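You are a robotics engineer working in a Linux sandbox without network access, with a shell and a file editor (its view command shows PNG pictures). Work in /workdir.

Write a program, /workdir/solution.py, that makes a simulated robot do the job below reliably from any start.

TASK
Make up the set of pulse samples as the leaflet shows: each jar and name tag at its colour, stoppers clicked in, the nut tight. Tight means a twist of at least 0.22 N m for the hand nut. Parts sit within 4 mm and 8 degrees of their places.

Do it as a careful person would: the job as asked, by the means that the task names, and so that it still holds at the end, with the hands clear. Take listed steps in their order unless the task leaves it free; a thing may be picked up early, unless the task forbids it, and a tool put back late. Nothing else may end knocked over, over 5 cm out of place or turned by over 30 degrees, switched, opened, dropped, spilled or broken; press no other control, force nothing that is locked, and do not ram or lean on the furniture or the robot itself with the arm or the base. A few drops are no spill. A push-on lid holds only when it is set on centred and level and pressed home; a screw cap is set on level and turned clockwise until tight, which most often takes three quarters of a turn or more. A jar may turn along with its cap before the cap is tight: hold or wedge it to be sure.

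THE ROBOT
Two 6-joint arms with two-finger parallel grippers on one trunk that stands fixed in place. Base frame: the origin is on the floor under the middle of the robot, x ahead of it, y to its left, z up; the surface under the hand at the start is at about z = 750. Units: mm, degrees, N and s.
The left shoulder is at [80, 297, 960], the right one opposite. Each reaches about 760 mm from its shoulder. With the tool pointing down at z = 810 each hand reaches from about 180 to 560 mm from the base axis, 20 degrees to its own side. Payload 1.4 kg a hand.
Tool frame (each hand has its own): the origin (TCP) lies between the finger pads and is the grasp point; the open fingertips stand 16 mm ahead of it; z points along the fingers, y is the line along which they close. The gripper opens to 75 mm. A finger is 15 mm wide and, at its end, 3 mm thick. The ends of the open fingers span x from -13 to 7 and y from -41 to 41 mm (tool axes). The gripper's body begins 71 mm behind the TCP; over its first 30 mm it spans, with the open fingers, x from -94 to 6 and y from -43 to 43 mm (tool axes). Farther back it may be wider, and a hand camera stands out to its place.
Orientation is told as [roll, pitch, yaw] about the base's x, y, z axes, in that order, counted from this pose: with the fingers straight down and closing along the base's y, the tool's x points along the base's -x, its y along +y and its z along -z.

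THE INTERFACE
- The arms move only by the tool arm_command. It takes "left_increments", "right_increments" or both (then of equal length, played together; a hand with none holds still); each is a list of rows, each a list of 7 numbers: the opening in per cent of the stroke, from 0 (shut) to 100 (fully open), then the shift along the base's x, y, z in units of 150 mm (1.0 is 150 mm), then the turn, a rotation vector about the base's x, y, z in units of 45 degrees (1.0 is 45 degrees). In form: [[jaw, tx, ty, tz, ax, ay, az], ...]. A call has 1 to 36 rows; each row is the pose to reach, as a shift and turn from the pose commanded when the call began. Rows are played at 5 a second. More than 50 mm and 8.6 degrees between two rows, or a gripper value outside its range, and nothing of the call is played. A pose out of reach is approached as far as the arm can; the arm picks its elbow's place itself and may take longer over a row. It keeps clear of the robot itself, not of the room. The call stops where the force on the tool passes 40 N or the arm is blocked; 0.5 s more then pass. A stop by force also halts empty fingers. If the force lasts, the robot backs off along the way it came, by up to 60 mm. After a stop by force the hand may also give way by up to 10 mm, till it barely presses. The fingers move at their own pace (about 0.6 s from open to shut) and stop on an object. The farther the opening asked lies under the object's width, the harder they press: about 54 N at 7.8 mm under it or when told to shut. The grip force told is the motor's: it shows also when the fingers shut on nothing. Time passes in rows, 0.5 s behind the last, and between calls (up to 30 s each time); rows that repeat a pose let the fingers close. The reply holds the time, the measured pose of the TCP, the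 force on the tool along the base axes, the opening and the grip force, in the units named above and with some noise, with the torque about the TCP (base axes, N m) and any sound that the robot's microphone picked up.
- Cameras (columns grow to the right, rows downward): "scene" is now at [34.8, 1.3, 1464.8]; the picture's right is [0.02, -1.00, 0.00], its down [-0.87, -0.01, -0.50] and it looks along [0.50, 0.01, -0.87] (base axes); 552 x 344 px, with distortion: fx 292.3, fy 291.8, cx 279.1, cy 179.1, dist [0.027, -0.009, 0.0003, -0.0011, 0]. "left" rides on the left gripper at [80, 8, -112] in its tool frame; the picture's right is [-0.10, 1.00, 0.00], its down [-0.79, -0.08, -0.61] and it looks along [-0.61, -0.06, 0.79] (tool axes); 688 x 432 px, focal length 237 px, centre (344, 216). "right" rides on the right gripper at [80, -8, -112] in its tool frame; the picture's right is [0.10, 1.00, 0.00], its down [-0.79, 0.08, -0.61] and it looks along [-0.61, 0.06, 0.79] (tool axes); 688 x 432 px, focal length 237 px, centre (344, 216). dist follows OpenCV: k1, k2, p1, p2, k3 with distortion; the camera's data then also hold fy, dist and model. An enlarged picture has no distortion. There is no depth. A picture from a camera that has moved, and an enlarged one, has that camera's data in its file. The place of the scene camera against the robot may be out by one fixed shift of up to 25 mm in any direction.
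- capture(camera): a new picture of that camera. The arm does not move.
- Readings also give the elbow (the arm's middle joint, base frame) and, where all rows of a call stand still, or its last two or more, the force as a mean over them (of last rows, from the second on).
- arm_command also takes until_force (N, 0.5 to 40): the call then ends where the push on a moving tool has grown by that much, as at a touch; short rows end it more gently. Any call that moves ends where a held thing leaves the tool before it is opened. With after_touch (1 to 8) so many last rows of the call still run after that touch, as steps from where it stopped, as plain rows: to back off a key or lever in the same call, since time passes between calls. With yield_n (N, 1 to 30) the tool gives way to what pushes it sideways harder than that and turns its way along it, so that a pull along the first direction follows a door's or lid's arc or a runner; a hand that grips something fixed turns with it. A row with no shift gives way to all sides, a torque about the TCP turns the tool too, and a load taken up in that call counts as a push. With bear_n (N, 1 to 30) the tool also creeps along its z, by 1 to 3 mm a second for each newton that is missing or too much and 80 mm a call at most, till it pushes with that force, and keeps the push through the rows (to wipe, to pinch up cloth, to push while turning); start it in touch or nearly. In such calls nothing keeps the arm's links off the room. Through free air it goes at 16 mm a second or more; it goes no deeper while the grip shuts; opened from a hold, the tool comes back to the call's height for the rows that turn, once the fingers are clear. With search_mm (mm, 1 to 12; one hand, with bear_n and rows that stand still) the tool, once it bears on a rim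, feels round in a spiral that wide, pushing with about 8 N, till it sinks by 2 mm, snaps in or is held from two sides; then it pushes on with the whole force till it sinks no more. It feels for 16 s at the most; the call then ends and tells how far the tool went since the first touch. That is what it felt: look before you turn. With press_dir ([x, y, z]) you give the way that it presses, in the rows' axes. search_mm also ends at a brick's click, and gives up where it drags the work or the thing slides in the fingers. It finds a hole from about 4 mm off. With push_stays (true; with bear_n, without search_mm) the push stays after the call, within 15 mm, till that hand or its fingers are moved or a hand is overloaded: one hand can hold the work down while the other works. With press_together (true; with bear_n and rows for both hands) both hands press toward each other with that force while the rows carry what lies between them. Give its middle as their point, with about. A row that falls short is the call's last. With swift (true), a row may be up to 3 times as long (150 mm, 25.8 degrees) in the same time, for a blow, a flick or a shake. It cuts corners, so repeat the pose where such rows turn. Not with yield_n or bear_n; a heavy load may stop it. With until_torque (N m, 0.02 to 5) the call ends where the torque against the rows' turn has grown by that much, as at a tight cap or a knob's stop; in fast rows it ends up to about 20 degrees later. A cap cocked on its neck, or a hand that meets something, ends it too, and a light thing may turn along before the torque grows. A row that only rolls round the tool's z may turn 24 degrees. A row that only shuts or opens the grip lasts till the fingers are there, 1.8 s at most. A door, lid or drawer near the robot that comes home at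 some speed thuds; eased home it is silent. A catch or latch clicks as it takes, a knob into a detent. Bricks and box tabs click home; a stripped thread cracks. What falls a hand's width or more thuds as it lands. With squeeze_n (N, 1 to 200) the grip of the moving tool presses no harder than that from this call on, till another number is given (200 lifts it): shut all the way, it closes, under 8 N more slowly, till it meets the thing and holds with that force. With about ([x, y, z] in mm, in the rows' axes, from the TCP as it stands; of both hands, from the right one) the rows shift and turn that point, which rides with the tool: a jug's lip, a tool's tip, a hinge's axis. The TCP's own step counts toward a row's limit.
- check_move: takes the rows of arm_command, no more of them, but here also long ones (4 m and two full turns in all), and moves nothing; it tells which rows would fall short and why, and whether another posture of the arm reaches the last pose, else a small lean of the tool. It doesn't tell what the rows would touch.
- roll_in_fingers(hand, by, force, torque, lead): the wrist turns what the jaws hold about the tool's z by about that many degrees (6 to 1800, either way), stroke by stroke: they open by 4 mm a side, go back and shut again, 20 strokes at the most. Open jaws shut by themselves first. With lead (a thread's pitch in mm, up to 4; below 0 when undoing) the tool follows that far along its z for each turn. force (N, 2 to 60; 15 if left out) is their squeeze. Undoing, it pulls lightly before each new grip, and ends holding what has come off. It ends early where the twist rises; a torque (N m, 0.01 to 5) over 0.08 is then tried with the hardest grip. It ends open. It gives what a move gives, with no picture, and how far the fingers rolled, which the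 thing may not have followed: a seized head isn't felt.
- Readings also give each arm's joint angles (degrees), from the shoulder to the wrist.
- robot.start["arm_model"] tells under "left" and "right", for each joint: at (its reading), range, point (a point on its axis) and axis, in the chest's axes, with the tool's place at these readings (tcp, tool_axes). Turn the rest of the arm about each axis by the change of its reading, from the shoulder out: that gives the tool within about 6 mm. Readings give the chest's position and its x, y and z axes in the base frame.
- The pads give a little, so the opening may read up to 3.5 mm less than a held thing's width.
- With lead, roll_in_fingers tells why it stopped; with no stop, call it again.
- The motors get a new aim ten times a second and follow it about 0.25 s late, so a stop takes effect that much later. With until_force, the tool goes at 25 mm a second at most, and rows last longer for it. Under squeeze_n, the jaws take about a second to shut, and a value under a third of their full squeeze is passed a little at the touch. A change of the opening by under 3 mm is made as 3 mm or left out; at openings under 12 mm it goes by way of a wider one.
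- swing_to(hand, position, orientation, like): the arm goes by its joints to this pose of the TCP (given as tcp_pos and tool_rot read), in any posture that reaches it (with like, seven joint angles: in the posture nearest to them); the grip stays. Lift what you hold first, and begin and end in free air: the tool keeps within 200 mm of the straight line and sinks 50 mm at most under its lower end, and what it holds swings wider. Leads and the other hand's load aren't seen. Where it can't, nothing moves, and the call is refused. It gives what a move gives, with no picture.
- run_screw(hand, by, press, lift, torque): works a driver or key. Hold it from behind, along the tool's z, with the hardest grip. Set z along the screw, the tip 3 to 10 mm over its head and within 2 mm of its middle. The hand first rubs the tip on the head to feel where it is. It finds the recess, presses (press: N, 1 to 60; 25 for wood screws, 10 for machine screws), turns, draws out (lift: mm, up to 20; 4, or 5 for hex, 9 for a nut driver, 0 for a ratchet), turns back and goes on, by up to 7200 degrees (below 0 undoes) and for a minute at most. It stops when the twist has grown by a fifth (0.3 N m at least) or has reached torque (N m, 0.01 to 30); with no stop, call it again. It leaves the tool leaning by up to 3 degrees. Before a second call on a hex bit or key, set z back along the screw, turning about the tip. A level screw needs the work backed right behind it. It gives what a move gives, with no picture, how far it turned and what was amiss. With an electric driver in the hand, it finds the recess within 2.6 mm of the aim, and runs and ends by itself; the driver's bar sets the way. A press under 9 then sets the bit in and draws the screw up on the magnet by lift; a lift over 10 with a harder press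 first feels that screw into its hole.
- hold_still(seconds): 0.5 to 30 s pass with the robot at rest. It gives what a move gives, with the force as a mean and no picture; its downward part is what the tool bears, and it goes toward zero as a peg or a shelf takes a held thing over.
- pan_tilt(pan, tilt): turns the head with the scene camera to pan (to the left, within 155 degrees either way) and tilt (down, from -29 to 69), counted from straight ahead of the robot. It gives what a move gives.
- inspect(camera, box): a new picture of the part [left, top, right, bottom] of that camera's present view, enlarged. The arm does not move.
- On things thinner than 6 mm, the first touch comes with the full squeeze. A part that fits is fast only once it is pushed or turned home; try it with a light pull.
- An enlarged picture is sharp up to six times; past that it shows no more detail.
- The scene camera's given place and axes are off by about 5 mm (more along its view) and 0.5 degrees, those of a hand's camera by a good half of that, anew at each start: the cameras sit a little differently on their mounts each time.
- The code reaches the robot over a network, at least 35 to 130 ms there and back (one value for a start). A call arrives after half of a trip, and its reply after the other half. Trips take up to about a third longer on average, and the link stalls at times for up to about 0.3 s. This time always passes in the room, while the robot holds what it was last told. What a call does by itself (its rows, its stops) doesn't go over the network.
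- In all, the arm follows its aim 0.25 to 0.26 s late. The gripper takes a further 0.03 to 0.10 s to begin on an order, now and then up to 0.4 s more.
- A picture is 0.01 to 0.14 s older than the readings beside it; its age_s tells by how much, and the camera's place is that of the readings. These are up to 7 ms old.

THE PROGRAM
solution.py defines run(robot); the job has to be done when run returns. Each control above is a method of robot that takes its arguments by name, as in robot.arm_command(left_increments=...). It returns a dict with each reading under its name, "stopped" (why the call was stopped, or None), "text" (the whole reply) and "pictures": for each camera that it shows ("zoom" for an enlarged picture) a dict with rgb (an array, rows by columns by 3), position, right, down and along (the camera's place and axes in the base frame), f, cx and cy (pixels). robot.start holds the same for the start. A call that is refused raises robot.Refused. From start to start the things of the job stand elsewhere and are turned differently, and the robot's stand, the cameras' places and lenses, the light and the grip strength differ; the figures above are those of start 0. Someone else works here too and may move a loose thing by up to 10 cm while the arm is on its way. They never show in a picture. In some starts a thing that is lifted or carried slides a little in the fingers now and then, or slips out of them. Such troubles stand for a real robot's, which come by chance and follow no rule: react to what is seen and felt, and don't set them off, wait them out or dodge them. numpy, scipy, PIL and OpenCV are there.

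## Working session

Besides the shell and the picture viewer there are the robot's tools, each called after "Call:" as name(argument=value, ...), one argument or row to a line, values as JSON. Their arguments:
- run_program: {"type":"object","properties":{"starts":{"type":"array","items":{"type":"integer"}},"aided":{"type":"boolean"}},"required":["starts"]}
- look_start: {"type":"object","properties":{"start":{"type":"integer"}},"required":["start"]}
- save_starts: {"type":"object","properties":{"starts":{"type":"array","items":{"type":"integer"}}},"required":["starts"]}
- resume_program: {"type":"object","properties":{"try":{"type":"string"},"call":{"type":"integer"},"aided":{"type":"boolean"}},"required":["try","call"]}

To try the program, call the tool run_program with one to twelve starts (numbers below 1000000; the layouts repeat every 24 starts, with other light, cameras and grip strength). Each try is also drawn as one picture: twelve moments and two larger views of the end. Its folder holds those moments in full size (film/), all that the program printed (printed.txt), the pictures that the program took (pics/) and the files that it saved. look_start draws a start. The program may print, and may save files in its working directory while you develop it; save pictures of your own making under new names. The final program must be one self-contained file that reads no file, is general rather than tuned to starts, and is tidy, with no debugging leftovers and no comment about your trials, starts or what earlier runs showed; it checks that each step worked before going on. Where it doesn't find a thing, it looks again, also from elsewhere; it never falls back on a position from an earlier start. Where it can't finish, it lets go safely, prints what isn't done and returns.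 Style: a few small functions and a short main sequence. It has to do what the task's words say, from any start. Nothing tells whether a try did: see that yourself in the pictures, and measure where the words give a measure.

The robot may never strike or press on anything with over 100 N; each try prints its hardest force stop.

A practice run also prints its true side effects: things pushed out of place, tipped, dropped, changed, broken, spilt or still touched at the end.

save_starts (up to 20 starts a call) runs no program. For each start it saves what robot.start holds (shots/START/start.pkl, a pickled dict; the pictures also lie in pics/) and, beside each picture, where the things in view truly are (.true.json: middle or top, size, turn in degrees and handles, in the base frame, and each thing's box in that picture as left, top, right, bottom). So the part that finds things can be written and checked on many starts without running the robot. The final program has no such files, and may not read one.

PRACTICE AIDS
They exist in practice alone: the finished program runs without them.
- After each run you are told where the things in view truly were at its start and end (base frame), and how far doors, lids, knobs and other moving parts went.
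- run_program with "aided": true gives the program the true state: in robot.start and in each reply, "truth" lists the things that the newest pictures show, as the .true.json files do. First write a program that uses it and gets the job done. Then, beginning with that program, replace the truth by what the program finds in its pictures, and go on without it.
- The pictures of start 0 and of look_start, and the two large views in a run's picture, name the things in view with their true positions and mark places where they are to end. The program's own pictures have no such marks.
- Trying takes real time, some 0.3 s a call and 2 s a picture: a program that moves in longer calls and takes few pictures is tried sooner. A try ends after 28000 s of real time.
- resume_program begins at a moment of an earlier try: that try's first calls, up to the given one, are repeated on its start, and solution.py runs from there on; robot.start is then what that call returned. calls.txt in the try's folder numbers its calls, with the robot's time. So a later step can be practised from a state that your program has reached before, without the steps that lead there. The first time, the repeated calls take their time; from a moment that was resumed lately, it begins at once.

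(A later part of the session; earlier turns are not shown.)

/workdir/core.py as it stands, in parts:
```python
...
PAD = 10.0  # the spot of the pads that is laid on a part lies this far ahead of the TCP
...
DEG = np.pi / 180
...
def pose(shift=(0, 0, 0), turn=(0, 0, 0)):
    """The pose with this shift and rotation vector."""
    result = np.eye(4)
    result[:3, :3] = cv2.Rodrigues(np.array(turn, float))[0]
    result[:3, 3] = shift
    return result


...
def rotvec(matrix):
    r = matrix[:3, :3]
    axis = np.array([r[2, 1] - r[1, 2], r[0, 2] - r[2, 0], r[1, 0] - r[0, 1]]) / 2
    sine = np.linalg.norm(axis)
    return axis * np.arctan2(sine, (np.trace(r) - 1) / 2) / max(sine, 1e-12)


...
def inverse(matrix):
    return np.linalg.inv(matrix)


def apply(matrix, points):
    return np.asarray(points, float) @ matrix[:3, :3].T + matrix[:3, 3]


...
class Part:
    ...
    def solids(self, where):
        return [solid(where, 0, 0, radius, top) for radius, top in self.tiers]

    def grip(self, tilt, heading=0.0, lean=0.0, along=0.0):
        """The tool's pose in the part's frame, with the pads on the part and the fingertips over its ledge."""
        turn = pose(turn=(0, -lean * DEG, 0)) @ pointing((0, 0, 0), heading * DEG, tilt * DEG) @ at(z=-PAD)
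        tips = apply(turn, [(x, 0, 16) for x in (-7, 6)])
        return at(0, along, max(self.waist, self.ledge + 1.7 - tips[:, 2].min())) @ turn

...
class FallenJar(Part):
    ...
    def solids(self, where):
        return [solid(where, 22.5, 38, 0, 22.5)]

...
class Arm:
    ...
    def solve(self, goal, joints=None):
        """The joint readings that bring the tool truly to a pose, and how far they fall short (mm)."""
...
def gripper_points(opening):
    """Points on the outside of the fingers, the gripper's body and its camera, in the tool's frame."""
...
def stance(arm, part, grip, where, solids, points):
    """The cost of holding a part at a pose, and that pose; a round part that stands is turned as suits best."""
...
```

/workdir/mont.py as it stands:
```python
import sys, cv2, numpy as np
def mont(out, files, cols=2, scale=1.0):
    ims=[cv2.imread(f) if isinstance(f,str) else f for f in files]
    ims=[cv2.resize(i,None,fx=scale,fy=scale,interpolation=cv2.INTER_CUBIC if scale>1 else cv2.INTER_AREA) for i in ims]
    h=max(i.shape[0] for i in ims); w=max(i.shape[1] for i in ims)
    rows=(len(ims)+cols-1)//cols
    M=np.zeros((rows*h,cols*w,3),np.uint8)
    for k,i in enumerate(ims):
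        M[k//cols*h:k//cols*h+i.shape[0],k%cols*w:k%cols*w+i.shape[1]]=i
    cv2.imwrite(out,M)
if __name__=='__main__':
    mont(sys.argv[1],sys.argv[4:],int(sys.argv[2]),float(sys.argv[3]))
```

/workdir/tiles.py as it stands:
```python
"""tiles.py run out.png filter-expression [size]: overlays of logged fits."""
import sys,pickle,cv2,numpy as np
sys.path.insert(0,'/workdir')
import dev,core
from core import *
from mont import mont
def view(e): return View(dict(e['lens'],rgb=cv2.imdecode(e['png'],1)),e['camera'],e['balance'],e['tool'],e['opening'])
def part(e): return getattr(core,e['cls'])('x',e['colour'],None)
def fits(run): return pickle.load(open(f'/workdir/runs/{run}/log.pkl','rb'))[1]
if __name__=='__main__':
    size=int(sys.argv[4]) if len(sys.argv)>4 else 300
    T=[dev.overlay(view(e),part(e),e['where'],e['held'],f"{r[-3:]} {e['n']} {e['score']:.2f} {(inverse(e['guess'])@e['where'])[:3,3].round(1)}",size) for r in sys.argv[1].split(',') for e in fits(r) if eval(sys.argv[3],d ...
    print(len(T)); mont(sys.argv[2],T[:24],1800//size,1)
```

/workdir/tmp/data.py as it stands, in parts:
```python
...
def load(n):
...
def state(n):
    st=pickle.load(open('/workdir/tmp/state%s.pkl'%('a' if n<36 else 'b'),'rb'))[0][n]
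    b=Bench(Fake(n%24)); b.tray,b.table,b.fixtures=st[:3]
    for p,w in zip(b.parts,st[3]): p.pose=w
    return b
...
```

View /workdir/runs/030_start108/film.png

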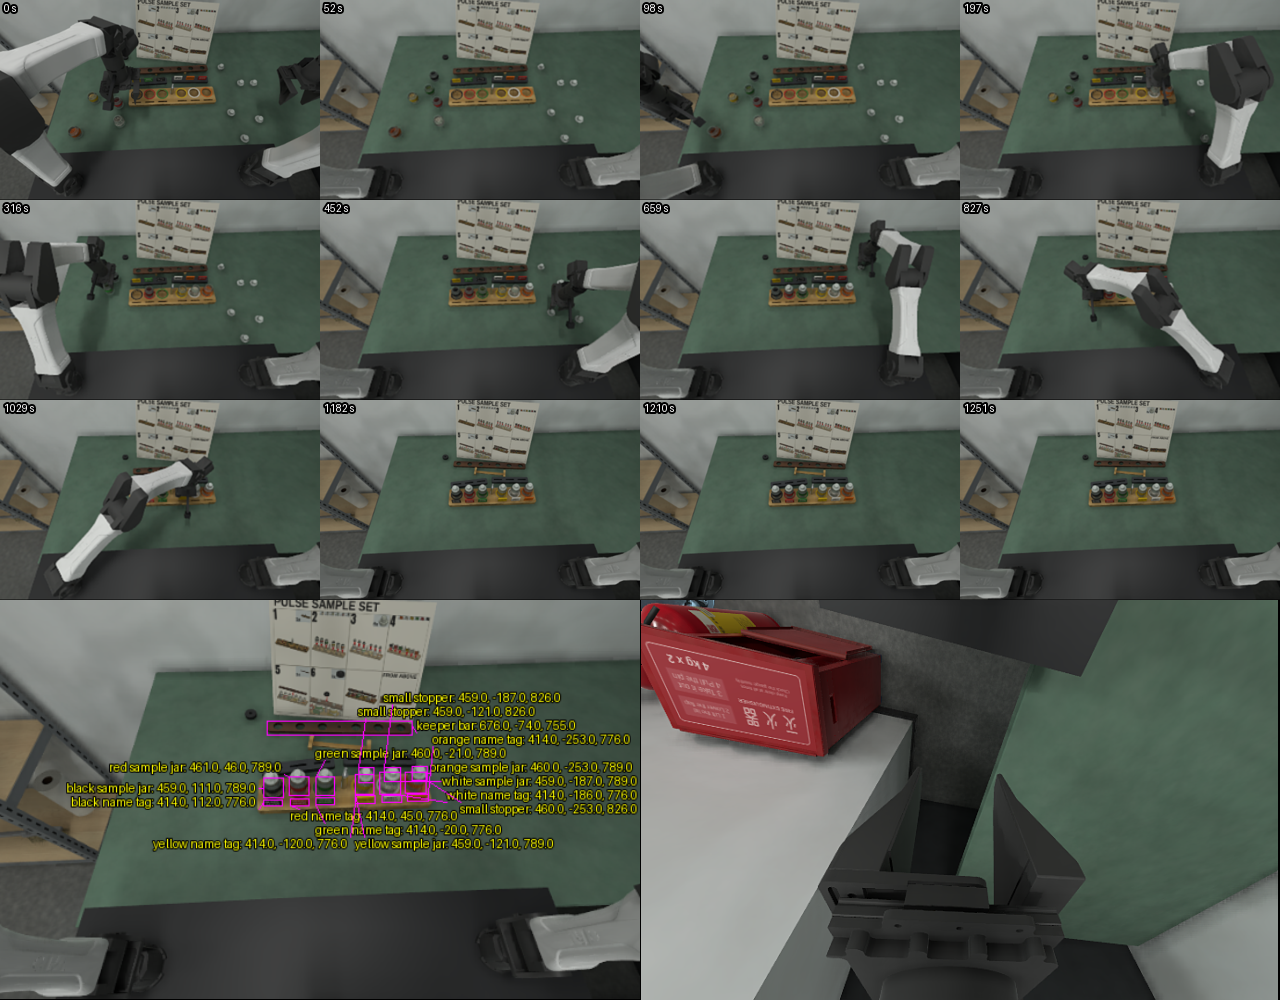

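```bash
cd /workdir && cat tmp/one.py; cat tmp/calls.py; python3 tmp/calls.py 030_start108 472 484 right 2>&1 | cut -c1-220; ls runs/030_start108/pics | grep -E "^4[6-9]" | tr '\n' ' '; sed -n '470,486p' runs/030_start108/calls.txt | cut -c1-150
```

```text
import sys,re; sys.path.insert(0,'/workdir'); sys.path.insert(0,'/workdir/tmp')
from replay import *
run=sys.argv[1]; T=[]
for n in map(int,sys.argv[2].split(',')):
    e=[e for e in fits(run) if e['n']==n][0]
    v=screened(run,e); p=part(e); g=e['guess']
    print(n,'eye',apply(inverse(g),v.eye),'fit',(inverse(g)@e['where'])[:3,3], 'guess',g[:3,3])
    T+= [dev.overlay(v,p,g,e['held'],'guess',600),dev.overlay(v,p,e['where'],e['held'],'fit',600)]
mont('tmp/t.png',T,2,1)
import sys,pickle,numpy as np
np.set_printoptions(precision=1,suppress=True,linewidth=200)
LOG,F=pickle.load(open(f'/workdir/runs/{sys.argv[1]}/log.pkl','rb'))
a,b=map(int,sys.argv[2:4]); side=sys.argv[4] if len(sys.argv)>4 else 'left'
for n,name,k,r in LOG:
    if a<=n<=b:
        rows=k.get(side+'_increments')
        print(n,name,len(rows) if rows else '', {x:y for x,y in k.items() if 'incr' not in x and x not in('like',)}, 't',r.get('time'),r.get(side+'_tcp_pos'),r.get(side+'_tool_rot'),'F',r.get(side+'_force'),'w',r.get(side+'_width'),'g',r.get(side+'_grasp_force'),r.get('heard') or '',(r.get('stopped') or '')[:60])
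        if rows and r.get('stopped'): print(np.array(rows)[:10]*[1,150,150,150,45,45,45])
472 arm_command 35 {} t 1140.8 [615.1, -220.2, 810.5] [-16.8, 0.4, 90.1] F [0.9, -0.7, 2.1] w 50.0 g 0.1  
473 inspect  {'camera': 'right', 'box': [47, 72, 621, 432]} t None None None F None w None g None  
474 arm_command 8 {} t 1143.2 [618.9, -217.1, 786.1] [-16.2, 0.8, 90.3] F [-12.2, -3.6, 1.6] w 50.0 g 0.0  
475 arm_command 19 {} t 1147.6 [622.6, -216.9, 788.6] [-17.1, 0.6, 90.3] F [-5.1, -1.3, -0.6] w 50.0 g 0.1  
476 arm_command 9 {} t 1150.0 [621.9, -217.2, 785.9] [-16.8, 0.7, 90.3] F [-7.2, -1.3, 1.5] w 50.0 g 0.0  
477 inspect  {'camera': 'right', 'box': [44, 72, 618, 432]} t None None None F None w None g None  
478 arm_command 4 {} t 1151.5 [622.1, -217.1, 787.0] [-16.9, 0.7, 90.3] F [-7.4, -2.3, -0.3] w 40.0 g 52.8  
479 arm_command 4 {} t 1153.1 [623.6, -217.3, 806.9] [-16.8, 0.6, 90.2] F [4.0, 1.1, -4.4] w 40.0 g 53.0  
480 arm_command 19 {} t 1157.5 [519.9, -211.7, 896.8] [-20.1, -1.4, 87.8] F [8.9, 2.4, 0.9] w 39.6 g 50.5  
481 inspect  {'camera': 'right', 'box': [47, 39, 672, 432]} t None None None F None w None g None  
482 arm_command 17 {} t 1160.9 [638.0, -220.7, 836.2] [-19.7, -0.7, 90.3] F [2.3, -0.6, 0.4] w 0.0 g 37.8  stopped in row 10 (right hand): the held thing left the tool
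[[  0.   16.2   3.4 -16.1   1.6   1.2   0.7]
 [  0.   25.9   2.  -22.2   1.5   1.3   0.9]
 [  0.   37.8   0.3 -29.6   1.3   1.5   1.2]
 [  0.   51.4  -1.6 -38.1   1.    1.7   1.5]
 [  0.   65.7  -3.6 -47.1   0.8   1.9   1.8]
 [  0.   80.1  -5.6 -56.    0.6   2.1   2.1]
 [  0.   93.5  -7.5 -64.4   0.3   2.3   2.4]
 [  0.  105.2  -9.2 -71.8   0.2   2.4   2.7]
 [  0.  114.7 -10.6 -77.8  -0.    2.6   2.9]
 [  0.  121.6 -11.6 -82.2  -0.1   2.7   3. ]]
483 swing_to  {'hand': 'right', 'position': [637.9999885297199, -220.6999954911775, 836.20002264188], 'orientation': [-19.687039326678786, -0.7305279914990804, 90.27568743991952]} t 1161.7 [637.9, -220.4, 836.2] [-19.7, 
484 arm_command 4 {} t 1163.0 [638.1, -220.0, 836.4] [-19.7, -0.7, 90.3] F [4.5, 0.6, 0.6] w 50.0 g 0.1  
468_zoom.json 468_zoom.png 470_zoom.json 470_zoom.png 473_zoom.json 473_zoom.png 478_zoom.json 478_zoom.png 486_zoom.json 486_zoom.png 491_zoom.json 491_zoom.png 494_zoom.json 494_zoom.png 498_zoom.json 498_zoom.png 470 1131.7 s arm_command
471 1131.7 s inspect
472 1140.8 s arm_command
473 1140.8 s inspect
474 1143.2 s arm_command
475 1147.6 s arm_command
476 1150.0 s arm_command
477 1150.0 s inspect
478 1151.5 s arm_command
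479 1153.1 s arm_command
480 1157.5 s arm_command
481 1157.5 s inspect
482 1160.9 s arm_command
483 1161.7 s swing_to
484 1163.0 s arm_command
485 1164.4 s arm_command
486 1165.8 s arm_command
```

```bash
cd /workdir && cat tmp/replay.py; python3 tmp/one.py 030_start108 477,481
```

```text
import sys,re,glob,os; sys.path.insert(0,'/workdir')
from tiles import *
import dev; Part.locate=dev._locate
def bench_at(run,n):
    cks=sorted(int(os.path.basename(f)[:-4]) for f in glob.glob(f'/workdir/runs/{run}/ck/*.pkl'))
    return pickle.load(open(f'/workdir/runs/{run}/ck/{max(c for c in cks if c<n)}.pkl','rb'))[0]
def screened(run,e):
    v=view(e); b=bench_at(run,e['n']); g=e['guess']
    same=[p for p in b.parts if type(p).__name__==e['cls'] and not p.done and (p.colour==e['colour'] and e['cls']!='Stopper' or p.pose is not None and np.linalg.norm(p.pose[:2,3]-g[:2,3])<25)]
    if e['cls']=='Nut': same=[b.nut]
    v.mind(b.solids(*same),g[:3,3]); return v
if __name__=='__main__':
  import time; t0=time.time(); T=[]
  for run in sys.argv[1].split(','):
    for e in fits(run):
        if e['held'] or e['spread'][0]!=8: continue
        v=screened(run,e); p=part(e)
        w,s=p.spot(v,e['guess'],12 if e['guess'][2,3]<757 else 4)
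        d=gap(e['where'],w)[:3]
        if np.linalg.norm(d)>0.8 or s<0.7 or abs(s-e['score'])>0.1:
            print(run[-3:],e['n'],e['cls'],e['colour'],'old %.2f'%e['score'],gap(e['guess'],e['where'])[:3],'new %.2f'%s,gap(e['guess'],w)[:3],len(v.screens))
            T.append(dev.overlay(v,p,w,False,f"{run[-2:]} {e['n']} {s:.2f}"))
  print(time.time()-t0); mont('tmp/t.png',T[:24],6,1)
477 eye [ -21.32 -227.26  127.45] fit [ 0.73 -0.17 -1.36] guess [614.9  -73.11 762.86]
481 eye [ -25.66 -228.05  129.24] fit [0.78 0.05 0.24] guess [521.94 -65.56 877.28]
```

View /workdir/tmp/t.png

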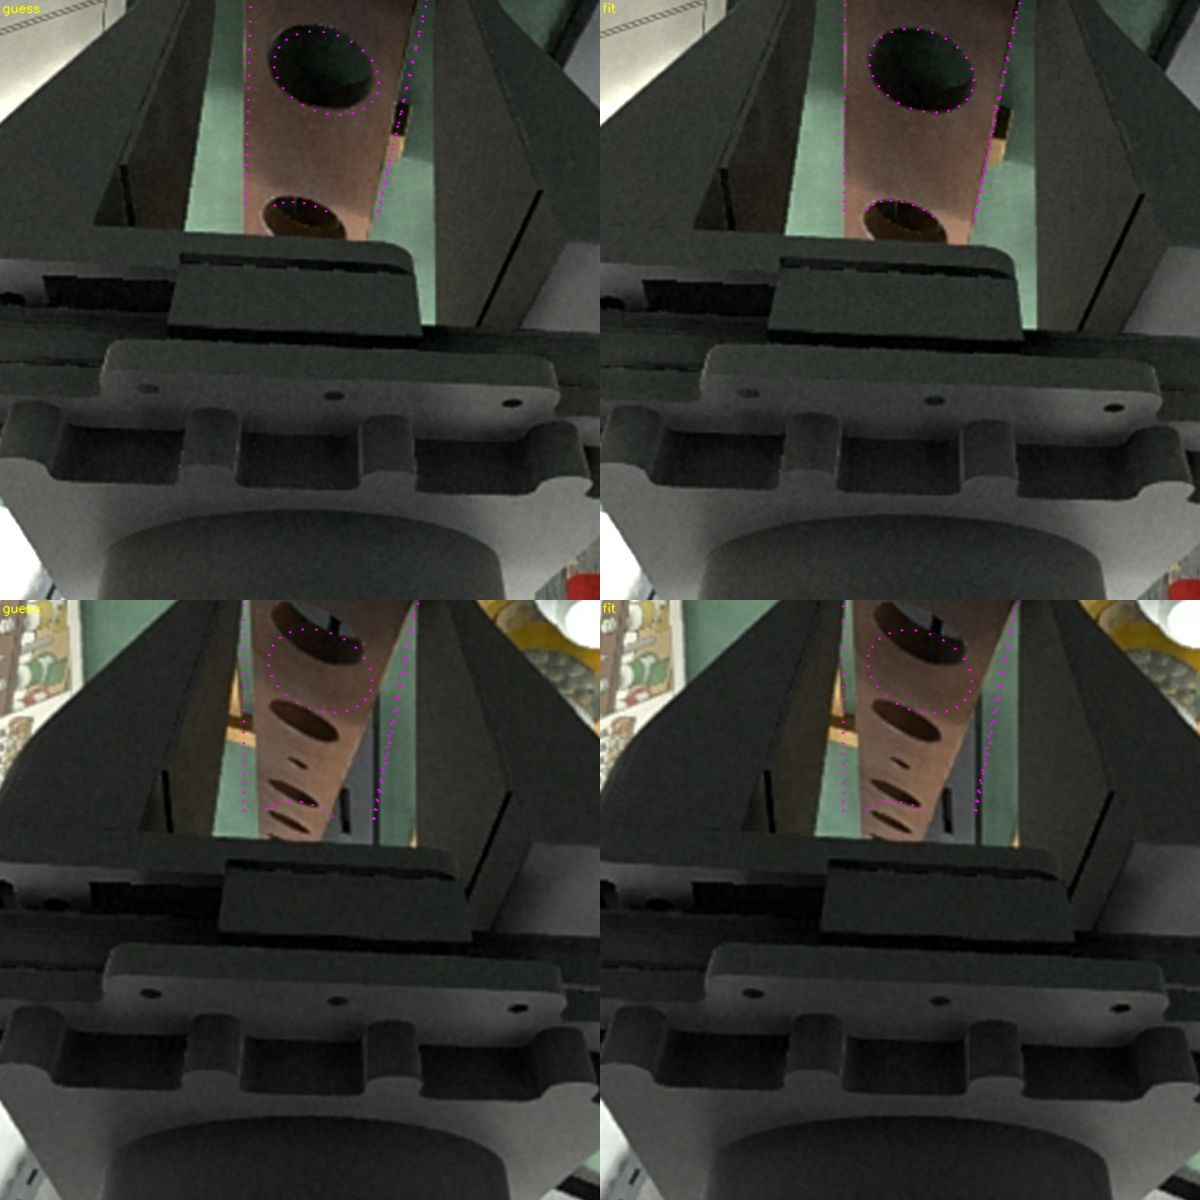

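```bash
cd /workdir && python3 - <<'EOF'
import glob,re,pickle,sys,numpy as np
sys.path.insert(0,'.')
from core import *
np.set_printoptions(precision=1,suppress=True,linewidth=200)
for d in sorted(glob.glob('runs/02[5-8]_start*')+glob.glob('runs/030_*')):
    try: LOG,F=pickle.load(open(d+'/log.pkl','rb'))
    except Exception as e: continue
    F=[f for f in F if f['cls']=='Bar']
    if not F: continue
    held=[f for f in F if f['held']]
    if not held: continue
    h=held[0]; g=inverse(h['guess'])@h['tool']; pad=apply(g,(0,0,PAD))
    tips=[apply(g,(x,y,16)) for y in(-20.6,20.6) for x in (-7,6)]
    rep=[r for n,_,k,r in LOG if n==h['n']-1][0]
    side='left' if 'left_increments' in [k for n,_,k,r in LOG if n==h['n']-1][0] else 'right'
    lean=np.degrees(np.arcsin(abs(g[2,1]))); tilt=np.degrees(np.arcsin(abs(g[2,0])))
    last={f['n']:f for f in held}
    print(d[5:],side[0],'pad',pad,'lean %.0f tilt %.0f'%(lean,tilt),'tipz',np.array(tips)[:,2],'w',rep[side+'_width'],'g',rep[side+'_grasp_force'],'|',*[(round(f['score'],2),rotvec(inverse(f['guess'])@f['where'])/DEG) for f in list(last.values())[:3]])
EOF
python3 summ.py runs/030_start118 runs/030_start123 | cut -c1-200
```

```text
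027_start96 l pad [  0.1 149.4   4.7] lean 14 tilt 9 tipz [-5.  -7.1  5.2  3. ] w 40.2 g 54.4 | (np.float64(0.87), array([-0.3, -0. ,  0. ]))
027_start98 l pad [  0.3 148.9   3.7] lean 14 tilt 19 tipz [-4.4 -8.7  5.4  1.2] w 40.0 g 58.9 | (np.float64(0.93), array([-0.1, -0. ,  0.1]))
027_start99 r pad [   0.6 -149.1    3.2] lean 17 tilt 28 tipz [  7.6   1.5  -4.6 -10.7] w 40.0 g 56.9 | (np.float64(0.9), array([-0. ,  0. , -0.5])) (np.float64(0.81), array([-0.4,  0.1,  0.4]))
028_start102 r pad [  -0.  -149.4    5.2] lean 14 tilt 19 tipz [ 6.8  2.6 -2.9 -7.1] w 40.1 g 53.1 | (np.float64(0.91), array([-1.3,  0. , -0.8]))
028_start103 l pad [ -0.2 149.6   5.8] lean 12 tilt 9 tipz [-3.  -5.   5.3  3.2] w 40.1 g 53.2 | (np.float64(0.94), array([-0.2,  0. , -0.2]))
028_start113 r pad [   0.3 -149.2    4. ] lean 17 tilt 28 tipz [ 8.5  2.3 -3.7 -9.9] w 40.0 g 57.1 | (np.float64(0.9), array([-0.2,  0. ,  0.1]))
028_start115 l pad [  0.2 149.8   4.1] lean 14 tilt 9 tipz [-5.6 -7.7  4.5  2.5] w 40.0 g 57.0 | (np.float64(0.94), array([ 0.2, -0. ,  0. ]))
028_start118 l pad [ -0.3 147.9   6.1] lean 14 tilt 10 tipz [-3.5 -5.8  6.7  4.4] w 40.0 g 57.0 | (np.float64(0.77), array([-0.1, -0. ,  0.1]))
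028_start121 l pad [  0.1 149.3   4.5] lean 14 tilt 9 tipz [-5.2 -7.2  4.8  2.8] w 40.0 g 58.9 | (np.float64(0.91), array([-0. , -0. , -0.2])) (np.float64(0.86), array([-3.3,  0.6, -1. ])) (np.float64(0.91), array([-3.1, -0.1, -0.8]))
030_start108 r pad [  -1.  -149.1    8.8] lean 15 tilt 0 tipz [ 8.3  8.3 -2.2 -2.2] w 39.6 g 50.5 | (np.float64(0.39), array([-2.9,  4.4, -1.6]))
030_start118 l pad [ -0.6 149.5   7.5] lean 15 tilt 10 tipz [-2.2 -4.5  8.1  5.9] w 40.0 g 56.0 | (np.float64(0.95), array([4.3, 0.8, 1.2]))
030_start123 r pad [  -0.1 -148.     5.2] lean 18 tilt 29 tipz [ 9.8  3.6 -2.6 -8.8] w 39.8 g 56.8 | (np.float64(0.93), array([-0.2,  0. ,  0. ]))
== runs/030_start118
red jar          L15  340, 400      s.13(8) !!FAILED the red jar is not where it was !!SETBACK the red jar is not where it was ?red jar 0.62 [385.05 360.28 750.01] ?white jar 0.51 [431.38 440.75 750. 
red jar          L15  385, 360      s.94 s.93 G3.3 h.93 T280 S r L1 s.91 =-2,0,2 #96
orange jar       L25  325, 516      s.96 s.95 G3.2 h.93 T127 S r r L2 r s.94 =0,1,2 #119
green jar        L15  451, 358      s.93 s.95 G3.6 h.83 T137 S r L-1 s.89 =2,0,2 #137
white jar        L15  431, 441      s.93 s.92 G4.0 h.81 T156 S r L0 s.85 =1,-0,2 #156
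yellow jar       L15  494, 536      s.96 s.95 G3.1 h.85 T133 S r L1 s.93 =2,0,2 #175
black jar        L20  578, 362      s.95(3) s.94 G3.9 h.88 T157 S L-0 s.89(3) =-2,3,2 #192
stop orange jar  R15  308,-252      s.80 s.83 G1.0 h.75 T214 s.73 S L2 P14 P20 #213
stop white jar   R15  380,-354      s.85(3) s.81 G0.9 h.78 T232 s.71 S L2 P14 P20 #228
stop yellow jar  R15  386,-269      s.86 s.82 G-0.2 h.73 T264 s.73 S L2 P14 P20 #244
stop green jar   R30  394,-193      s.82 s.79 G1.0 h.70 T199 s.83 S r L1 P14 P20 #267
stop red jar     R15  515,-444>rest s.86 s.87 G-1.2 h.80 L0 s.77(4) =3,-0,2
stop red jar     L15  301,  -0      s.87 s.89 G-0.4 h.73 T217 s.70 S L2 P14 P20 #306
stop black jar   R52  698,-199>rest s.88 s.83 G2.0 h.87 L-1 s.87 =2,1,1
stop black jar   L15  300,   1      s.88(4) s.87 G1.9 h.68 h.72 T162 s.75 S L2 P14 P20 P26 #347
black tag        L15  534, 147      s.95 s.99 G1.3 h.93 T125 S L-0 s.84 =-1,1,2 #365
red tag          R15  524,-116      s.99 s1.0 G3.0 h.90 T188 S L1 s.91 =-0,-234,2
red tag          L15  395, -27      s.95 s.99 G-0.0 h.98 T170 S L0 s.96 =-1,0,2 #404
green tag        L20  530, 212      s.99 s1.0 G0.1 h.99 T193 S L1 s.98 =-2,1,2 #422
yellow tag       L20  526, 278      s1.0 s.98 G1.3 h.98 T170 S L0 s.94 =-0,1,2 #439
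white tag        R25  513,  16      s1.0 s.72 G-1.6 h.76 T166 S L1 s.73 =-2,-1,2 #460
orange tag       R15  519, -50      s1.0 s.96 G-1.3 h.95 T103 S L1 s.96 =-1,-0,1 #475
keeper bar       L17  627, 107      s.94 s.98 G2.0 h.39 h.95(12)<4> T184 S L-2 s.86 =1,-1,1 #497
hand nut         L35  660, 389>rest s.85 s.86 G0.5 h.83 L-1 s.78(4) =2,-3,0
hand nut         L15  300,  -3      s.61 s.70 G0.7 h.82 T144 S L-0 s.74 =0,-0,1 #526 s.71 s.74 G-0.5 |-118:[0 s.69 z8.0 |-118:[0 s.64 z7.1 |-118:[0 s.66 z6.4 |-118:[0 s.62 z5.7 |-118:[0 s.63 z5.2 |-11
== runs/030_start123
red jar          L15  304, 232      s.93 s.95 G-0.7 h.86 T296 S r L1 s.89(3) =-1,1,2 #81
orange jar       L30  312, 400      s.82 s.93 G1.7 h.87 T114 S r L2 s.91 =1,0,2 #102
white jar        L20  400, 390      s.90 s.88 G2.0 h.34 h.76 T164 S r L0 s.82(5) =1,3,2 #119
green jar        L15  487, 318      s.95 s.92 G3.1 h.84 T125 S r L-0 s.89(4) =3,2,3 #137
black jar        L15  512, 391      s.95 s.94 G2.9 h.32 h.80 T95 S L1 s.93 =1,-0,3 #152
yellow jar       L25  623, 415      s.97 s.98 G4.8 h.38 h.79 T143 S r L-0 s.80(4) =2,3,2 #168
stop orange jar  R15  400,-262      s.86 s.85 G0.5 h.75 T199 s.69 S r L2 P14 P20 #188
stop white jar   R15  400,-446      s.88 s.87 G1.3 h.75 T205 s.63 S L1 P14 P20 #203
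stop yellow jar  R15  483,-355      s.92 s.88 G1.8 h.76 T239 s.76 S L3 P14 P20 #220
stop green jar   R20  526,-488      s.87 s.91 G0.6 h.57 h.74<3> T213 s.66 S L2 P14 #242
stop red jar     R30  636,-477      s.88 s.82 G1.9 h.75 T127 s.86 S r L2 P14 P20 #263
stop black jar   R35  678,-348>rest s.87 s.80 G0.2 h.83 L-1 s.81 =2,1,-0
stop black jar   L15  332,-151      s.87 s.87 G-1.5 h.31 h.70 T196 s.71 S L2 P14 P20 #296
black tag        L20  559,  44      s.91 s.97 G0.8 h.98 T116 S L0 s.89 =-1,-0,2 #313
red tag          R15  541,-210      s.83 s.91 G1.4 h.90 T197 S L1 s.74 =-4,-232,2
red tag          L15  415,-109      s.91 s.90 G0.7 h.99 T169 S L0 s.94 =-1,-0,2 #352
green tag        L20  554, 110      s.96 s1.0 G-0.0 h.93 T178 S L0 s.99 =-0,1,2 #369
yellow tag       L20  548, 175      s.99 s.98 G-1.6 h.93 T156 S r L1 s.96(3) =1,2,2 #387
white tag        R20  546, -78      s.99 s.77 G-2.1 h.84 T168 S r L-0 s.96(3) =-1,-1,2 #406
orange tag       R15  543,-144      s1.0 s.90 G0.2 h.99 T104 S L1 s.89 =0,-1,2 #423
keeper bar       R34  656,  -3      s.94 s.93 G0.0 h.93 T107 S L-2 s.89 =1,3,1 #440
hand nut         L15  585, 253      s.78 s.75 G-1.2 h.89 T151 S L1 s.69 =1,0,1 #460 s.80(3) s.78 G-3.0 |-126:[0 s.76 z8.4 |-125:[0 s.67 z7.7 |-126:[0 s.70 z7.0 |-125:[0 s.72 z6.4 |-126:[0 s.71 z5.8 |-
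```

```bash
cd /workdir/tmp && cat > barplan.py <<'EOF'
from data import *
for n in map(int,sys.argv[1:]):
    b=state(n)
    for p in b.jars+b.stoppers+b.tags: p.pose=b.tray@p.home; p.done=True
    p=b.bar; sol=b.solids(p); pts=gripper_points(p.width+2*p.play); out=[]
    for along in (0,25,50,100,116,133,149):
        best=(np.inf,)
        for arm in b.arms:
            for tilt in (10,20,30):
                for lean in (11,14,17,20):
                    g=p.grip(tilt,-90*arm.side,lean,along*arm.side)
                    c=tilt**2/250+lean/8+max(lean-14,0)*1.5
                    if c<best[0]: c+=stance(arm,p,g,p.pose,sol,pts)[0]
                    if c<best[0]: c+=stance(arm,p,g,b.tray@p.home,sol,pts)[0]
                    if c<best[0]: best=(c,arm.name[0],tilt,lean,round(arm.solve(p.pose@g)[0][2]/DEG))
        out.append(f'{along}: '+('-' if len(best)==1 else '%.0f %s t%d l%d e%d'%best))
    print(n,p.pose[:2,3].round(),' | '.join(out),flush=True)
EOF
(python3 barplan.py $(seq 24 35) > pt_a.txt 2>&1 & python3 barplan.py $(seq 36 47) > pt_b.txt 2>&1; wait); cat pt_a.txt pt_b.txt
```

```text
24 [623.  29.] 0: 25 l t30 l20 e48 | 25: 21 l t30 l17 e45 | 50: 28 l t30 l17 e51 | 100: - | 116: 15 l t20 l14 e46 | 133: 10 l t20 l14 e48 | 149: 9 l t20 l14 e50
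25 [623.  13.] 0: 26 l t30 l20 e44 | 25: 22 l t30 l17 e43 | 50: 28 l t30 l17 e50 | 100: - | 116: 15 l t20 l14 e46 | 133: 10 l t20 l14 e50 | 149: 9 l t20 l14 e52
26 [625.  29.] 0: 25 l t30 l20 e47 | 25: 21 l t30 l17 e45 | 50: 21 l t30 l14 e42 | 100: - | 116: 14 l t20 l14 e47 | 133: 9 l t20 l14 e50 | 149: 8 l t10 l14 e45
27 [659.  21.] 0: - | 25: - | 50: - | 100: - | 116: - | 133: 29 r t30 l20 e43 | 149: 26 r t30 l20 e46
28 [620. 132.] 0: 9 l t20 l14 e45 | 25: 8 l t20 l14 e49 | 50: 12 l t10 l14 e46 | 100: - | 116: 12 l t10 l14 e53 | 133: 8 l t10 l14 e54 | 149: 8 l t10 l14 e54
29 [625. -14.] 0: - | 25: 29 r t30 l20 e46 | 50: 30 l t30 l17 e42 | 100: - | 116: 17 l t30 l14 e50 | 133: 11 l t20 l14 e44 | 149: 8 l t20 l14 e48
30 [643. -24.] 0: - | 25: 32 r t30 l20 e41 | 50: 40 r t30 l20 e49 | 100: - | 116: 19 r t30 l14 e45 | 133: 12 r t30 l14 e47 | 149: 11 r t30 l14 e49
31 [620.   2.] 0: - | 25: 29 l t30 l20 e48 | 50: 29 r t30 l17 e47 | 100: - | 116: 17 r t20 l14 e44 | 133: 10 r t20 l14 e48 | 149: 9 r t20 l14 e51
32 [621. -32.] 0: 20 r t30 l17 e42 | 25: 20 r t30 l17 e49 | 50: 17 r t30 l14 e46 | 100: - | 116: 13 r t30 l11 e48 | 133: 8 r t10 l14 e45 | 149: 6 r t10 l14 e48
33 [636. -50.] 0: - | 25: 30 r t30 l20 e44 | 50: 42 r t30 l20 e47 | 100: - | 116: 29 l t30 l17 e48 | 133: 13 l t30 l14 e44 | 149: 11 l t30 l14 e48
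34 [635.  55.] 0: 26 l t30 l20 e45 | 25: 29 l t30 l20 e50 | 50: 29 l t30 l17 e45 | 100: - | 116: 25 l t20 l17 e48 | 133: 17 l t10 l17 e44 | 149: 14 l t10 l17 e47
35 [649.  66.] 0: - | 25: 29 l t30 l20 e47 | 50: 31 l t30 l17 e43 | 100: - | 116: 23 l t30 l14 e43 | 133: 15 l t30 l14 e44 | 149: 14 l t30 l14 e45
36 [626. -84.] 0: 17 r t30 l17 e49 | 25: 15 r t20 l17 e46 | 50: 18 r t30 l14 e47 | 100: - | 116: 14 r t20 l14 e49 | 133: 8 r t10 l14 e46 | 149: 7 r t10 l14 e47
37 [ 605. -190.] 0: 5 r t10 l11 e49 | 25: 5 r t10 l11 e52 | 50: 8 r t10 l11 e54 | 100: - | 116: 9 r t10 l11 e54 | 133: 7 r t10 l11 e54 | 149: 6 r t10 l11 e53
38 [622.  20.] 0: 25 l t30 l20 e45 | 25: 22 l t30 l17 e44 | 50: 28 l t30 l17 e50 | 100: - | 116: 15 l t20 l14 e45 | 133: 9 l t20 l14 e48 | 149: 9 l t20 l14 e50
39 [619. 143.] 0: 8 l t20 l14 e48 | 25: 8 l t10 l14 e44 | 50: 11 l t10 l14 e49 | 100: - | 116: 10 l t10 l11 e46 | 133: 7 l t10 l11 e47 | 149: 7 l t10 l11 e47
40 [616.  34.] 0: 18 l t30 l17 e45 | 25: 18 l t30 l14 e42 | 50: 17 l t30 l14 e48 | 100: - | 116: 14 l t30 l11 e47 | 133: 8 l t10 l14 e46 | 149: 6 l t10 l14 e49
41 [660.   8.] 0: - | 25: - | 50: - | 100: - | 116: 41 r t30 l20 e47 | 133: 28 r t30 l20 e50 | 149: 19 r t30 l17 e44
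42 [614.  16.] 0: 25 l t30 l20 e49 | 25: 20 l t30 l17 e48 | 50: 18 l t30 l14 e44 | 100: - | 116: 14 l t20 l14 e48 | 133: 9 l t20 l14 e51 | 149: 7 l t10 l14 e46
43 [637.  30.] 0: - | 25: 28 l t30 l20 e48 | 50: 28 l t30 l17 e46 | 100: - | 116: 18 l t30 l14 e51 | 133: 10 l t20 l14 e46 | 149: 9 l t20 l14 e49
44 [638. -33.] 0: - | 25: 28 r t30 l20 e45 | 50: 30 r t30 l17 e42 | 100: - | 116: 19 r t30 l14 e44 | 133: 12 r t30 l14 e46 | 149: 12 r t30 l14 e48
45 [603. -81.] 0: 8 r t20 l14 e47 | 25: 8 r t20 l14 e53 | 50: 10 r t20 l11 e50 | 100: - | 116: 8 r t10 l11 e53 | 133: 6 r t10 l11 e55 | 149: 6 r t10 l11 e57
46 [642.  84.] 0: 26 l t30 l20 e50 | 25: 21 l t30 l17 e47 | 50: 27 l t20 l17 e43 | 100: - | 116: 15 l t20 l14 e45 | 133: 10 l t20 l14 e48 | 149: 9 l t20 l14 e49
47 [613.  22.] 0: 18 l t30 l17 e44 | 25: 21 l t30 l17 e51 | 50: 17 l t30 l14 e48 | 100: - | 116: 13 l t30 l11 e49 | 133: 8 l t10 l14 e46 | 149: 6 l t10 l14 e49
```

```bash
cd /workdir && awk '/^black name tag/{f=1} /^red name tag/{f=0} f' runs/030_start108/log.txt | cut -c1-150; python3 tiles.py 030_start108 tmp/t.png "(185<n<212) or (316<n<381)" 320; cat tiles.py
```

```text
black name tag right tilt 25 [542.97 -16.79 754.05] -> [407.39 110.41 757.5 ]
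   [317] see black name tag: 0.95 d[-0.82  0.4   2.28] r[-0.   -0.04  0.33]
      trim 0 [2.79 0.65] -6.4 -0.02
      trim 1 [-0.01 -1.2 ] -4.8 -0.03
   [321] see black name tag: 0.00 d[ 0. -0.  0.] r[-0. -0.  0.]
   at grip [-0.52  0.07 -4.33]
   [325] held black name tag: 0.97 d[ 0.36 -0.2  -1.03] r[-0.15  0.66 -0.45]
   tray [ 0.15  0.76  0.84  0.06  0.   -0.12] 131
   hover error [-1.43  1.11  2.49] [ 0.31 -0.79  0.34]
      trim 0 [-1.48  0.5 ] 5.3 0.34
      trim 1 [0.3  1.13] 5.1 0.09
      trim 2 [-0.05 -0.86] 5.8 -0.10
      trim 3 [-0.24 -1.04] 6.0 -0.01
   sunk [1.   0.23 0.43] [-0.92 -0.11]
   rocked [-0.54 -0.33 -0.65] [0.41 0.15]
   rocked [-0.11 -0.71 -2.24] [-0.35  0.09]
   rocked [-0.32 -0.85 -2.84] [-0.27  0.06]
   [335] held black name tag: 0.89 d[ 1.25 -0.25  0.19] r[-0.52 -3.02 -0.74]
   tray [ 0.69  0.69  1.89  0.15 -0.06 -0.04] 108
   hover error [1.84 0.7  9.69] [1.19 1.75 0.7 ]
      trim 0 [ 2.79 -2.76] 7.3 -0.27
      trim 1 [ 1.71 -0.57] 7.1 -0.31
      trim 2 [-0.34 -0.48] 7.4 -0.08
   sunk [0.4  0.93 2.  ] [ 0.  -0.4]
   rocked [-1.3  -2.54 -2.3 ] [0.83 1.9 ]
   rocked [ 1.97  0.04 -2.09] [-2.39 -0.61]
   rocked [ 0.07  0.3  -1.98] [-0.47 -0.84]
   [344] held black name tag: 0.97 d[-1.06  0.06 -0.3 ] r[0.21 3.05 0.57]
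   tray [ 1.07  0.35  1.86  0.13 -0.09 -0.19] 116
   hover error [-1.54 -1.6   5.81] [ 0.09 -3.22 -0.75]
      trim 0 [-2.2   0.59] 2.5 0.04
      trim 1 [-0.58 -0.49] 1.6 0.06
      trim 2 [0.06 0.96] 1.4 0.21
      trim 3 [ 0.51 -0.41] 1.6 -0.09
   sunk [-0.4  -0.47  0.4 ] [0.48 0.58]
   rocked [-0.67 -2.21 -1.66] [0.33 1.75]
   rocked [ 0.57 -0.19 -1.51] [-0.88 -0.22]
   rocked [ 1.23 -0.32 -1.61] [-1.56 -0.12]
   [355] held black name tag: 0.96 d[-0.19  0.05  0.12] r[ 0.   -0.36  0.19]
   tray [ 0.48  0.8   1.49  0.11 -0.04 -0.04] 126
   hover error [-2.37 -0.24  0.65] [-0.21  0.11 -0.07]
      trim 0 [-2.57 -0.71] 7.2 -0.08
      trim 1 [-0.    0.48] 5.5 0.06
   sunk [ 0.04 -0.93  0.06] [-0.03  0.94]
   rocked [-1.19 -2.82 -1.18] [0.95 2.49]
   rocked [ 0.84 -1.25 -0.93] [-1.03  0.99]
   rocked [-1.88  1.5  -1.67] [ 1.54 -1.96]
   [362] held black name tag: 0.94 d[-0.56 -0.02  0.09] r[-0.02  1.27 -0.92]
   tray [ 0.5   0.94  1.74  0.15 -0.07 -0.07] 116
   hover error [-2.75 -3.02  3.3 ] [ 0.23 -1.73  1.03]
      trim 0 [-2.46 -3.86] 4.4 1.03
      trim 1 [0.26 1.02] 2.6 -0.10
      trim 2 [-0.96 -0.81] 3.1 -0.02
      trim 3 [1.31 0.76] 3.1 -0.10
   sunk [0.92 0.48 0.76] [-0.76 -0.28]
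   rocked [-1.3  -0.98 -1.18] [1.05 0.65]
   rocked [ 1.   -1.67 -1.99] [-1.41  1.12]
   rocked [ 1.19  0.19 -1.53] [-1.51 -0.61]
   [372] held black name tag: 0.95 d[ 0.77  0.1  -0.23] r[ 0.23 -1.26  1.25]
   tray [ 0.54  0.73  1.64  0.14 -0.04 -0.04] 132
   hover error [-3.72  0.26  1.36] [-0.18  1.13 -1.11]
      trim 0 [-4.61 -0.47] 6.7 -1.13
      trim 1 [0.91 1.63] 4.0 0.04
      trim 2 [-0.09  0.34] 4.7 -0.06
   sunk [-0.18 -0.95 -1.23] [-0.06  0.61]
   rocked [ 0.82 -1.74 -3.22] [-1.48  0.84]
   lowered [-2.17 -0.32  0.11]
   [380] see black name tag: 0.98 d[-0.74 -1.4   0.93] r[ 0.    0.02 -0.11]
   rests [-0.07 -0.63  2.98]
CHECKPOINT 380 t=None
12
"""tiles.py run out.png filter-expression [size]: overlays of logged fits."""
import sys,pickle,cv2,numpy as np
sys.path.insert(0,'/workdir')
import dev,core
from core import *
from mont import mont
def view(e): return View(dict(e['lens'],rgb=cv2.imdecode(e['png'],1)),e['camera'],e['balance'],e['tool'],e['opening'])
def part(e): return getattr(core,e['cls'])('x',e['colour'],None)
def fits(run): return pickle.load(open(f'/workdir/runs/{run}/log.pkl','rb'))[1]
if __name__=='__main__':
    size=int(sys.argv[4]) if len(sys.argv)>4 else 300
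    T=[dev.overlay(view(e),part(e),e['where'],e['held'],f"{r[-3:]} {e['n']} {e['score']:.2f} {(inverse(e['guess'])@e['where'])[:3,3].round(1)}",size) for r in sys.argv[1].split(',') for e in fits(r) if eval(sys.argv[3],dict(e))]
    print(len(T)); mont(sys.argv[2],T[:24],1800//size,1)
```

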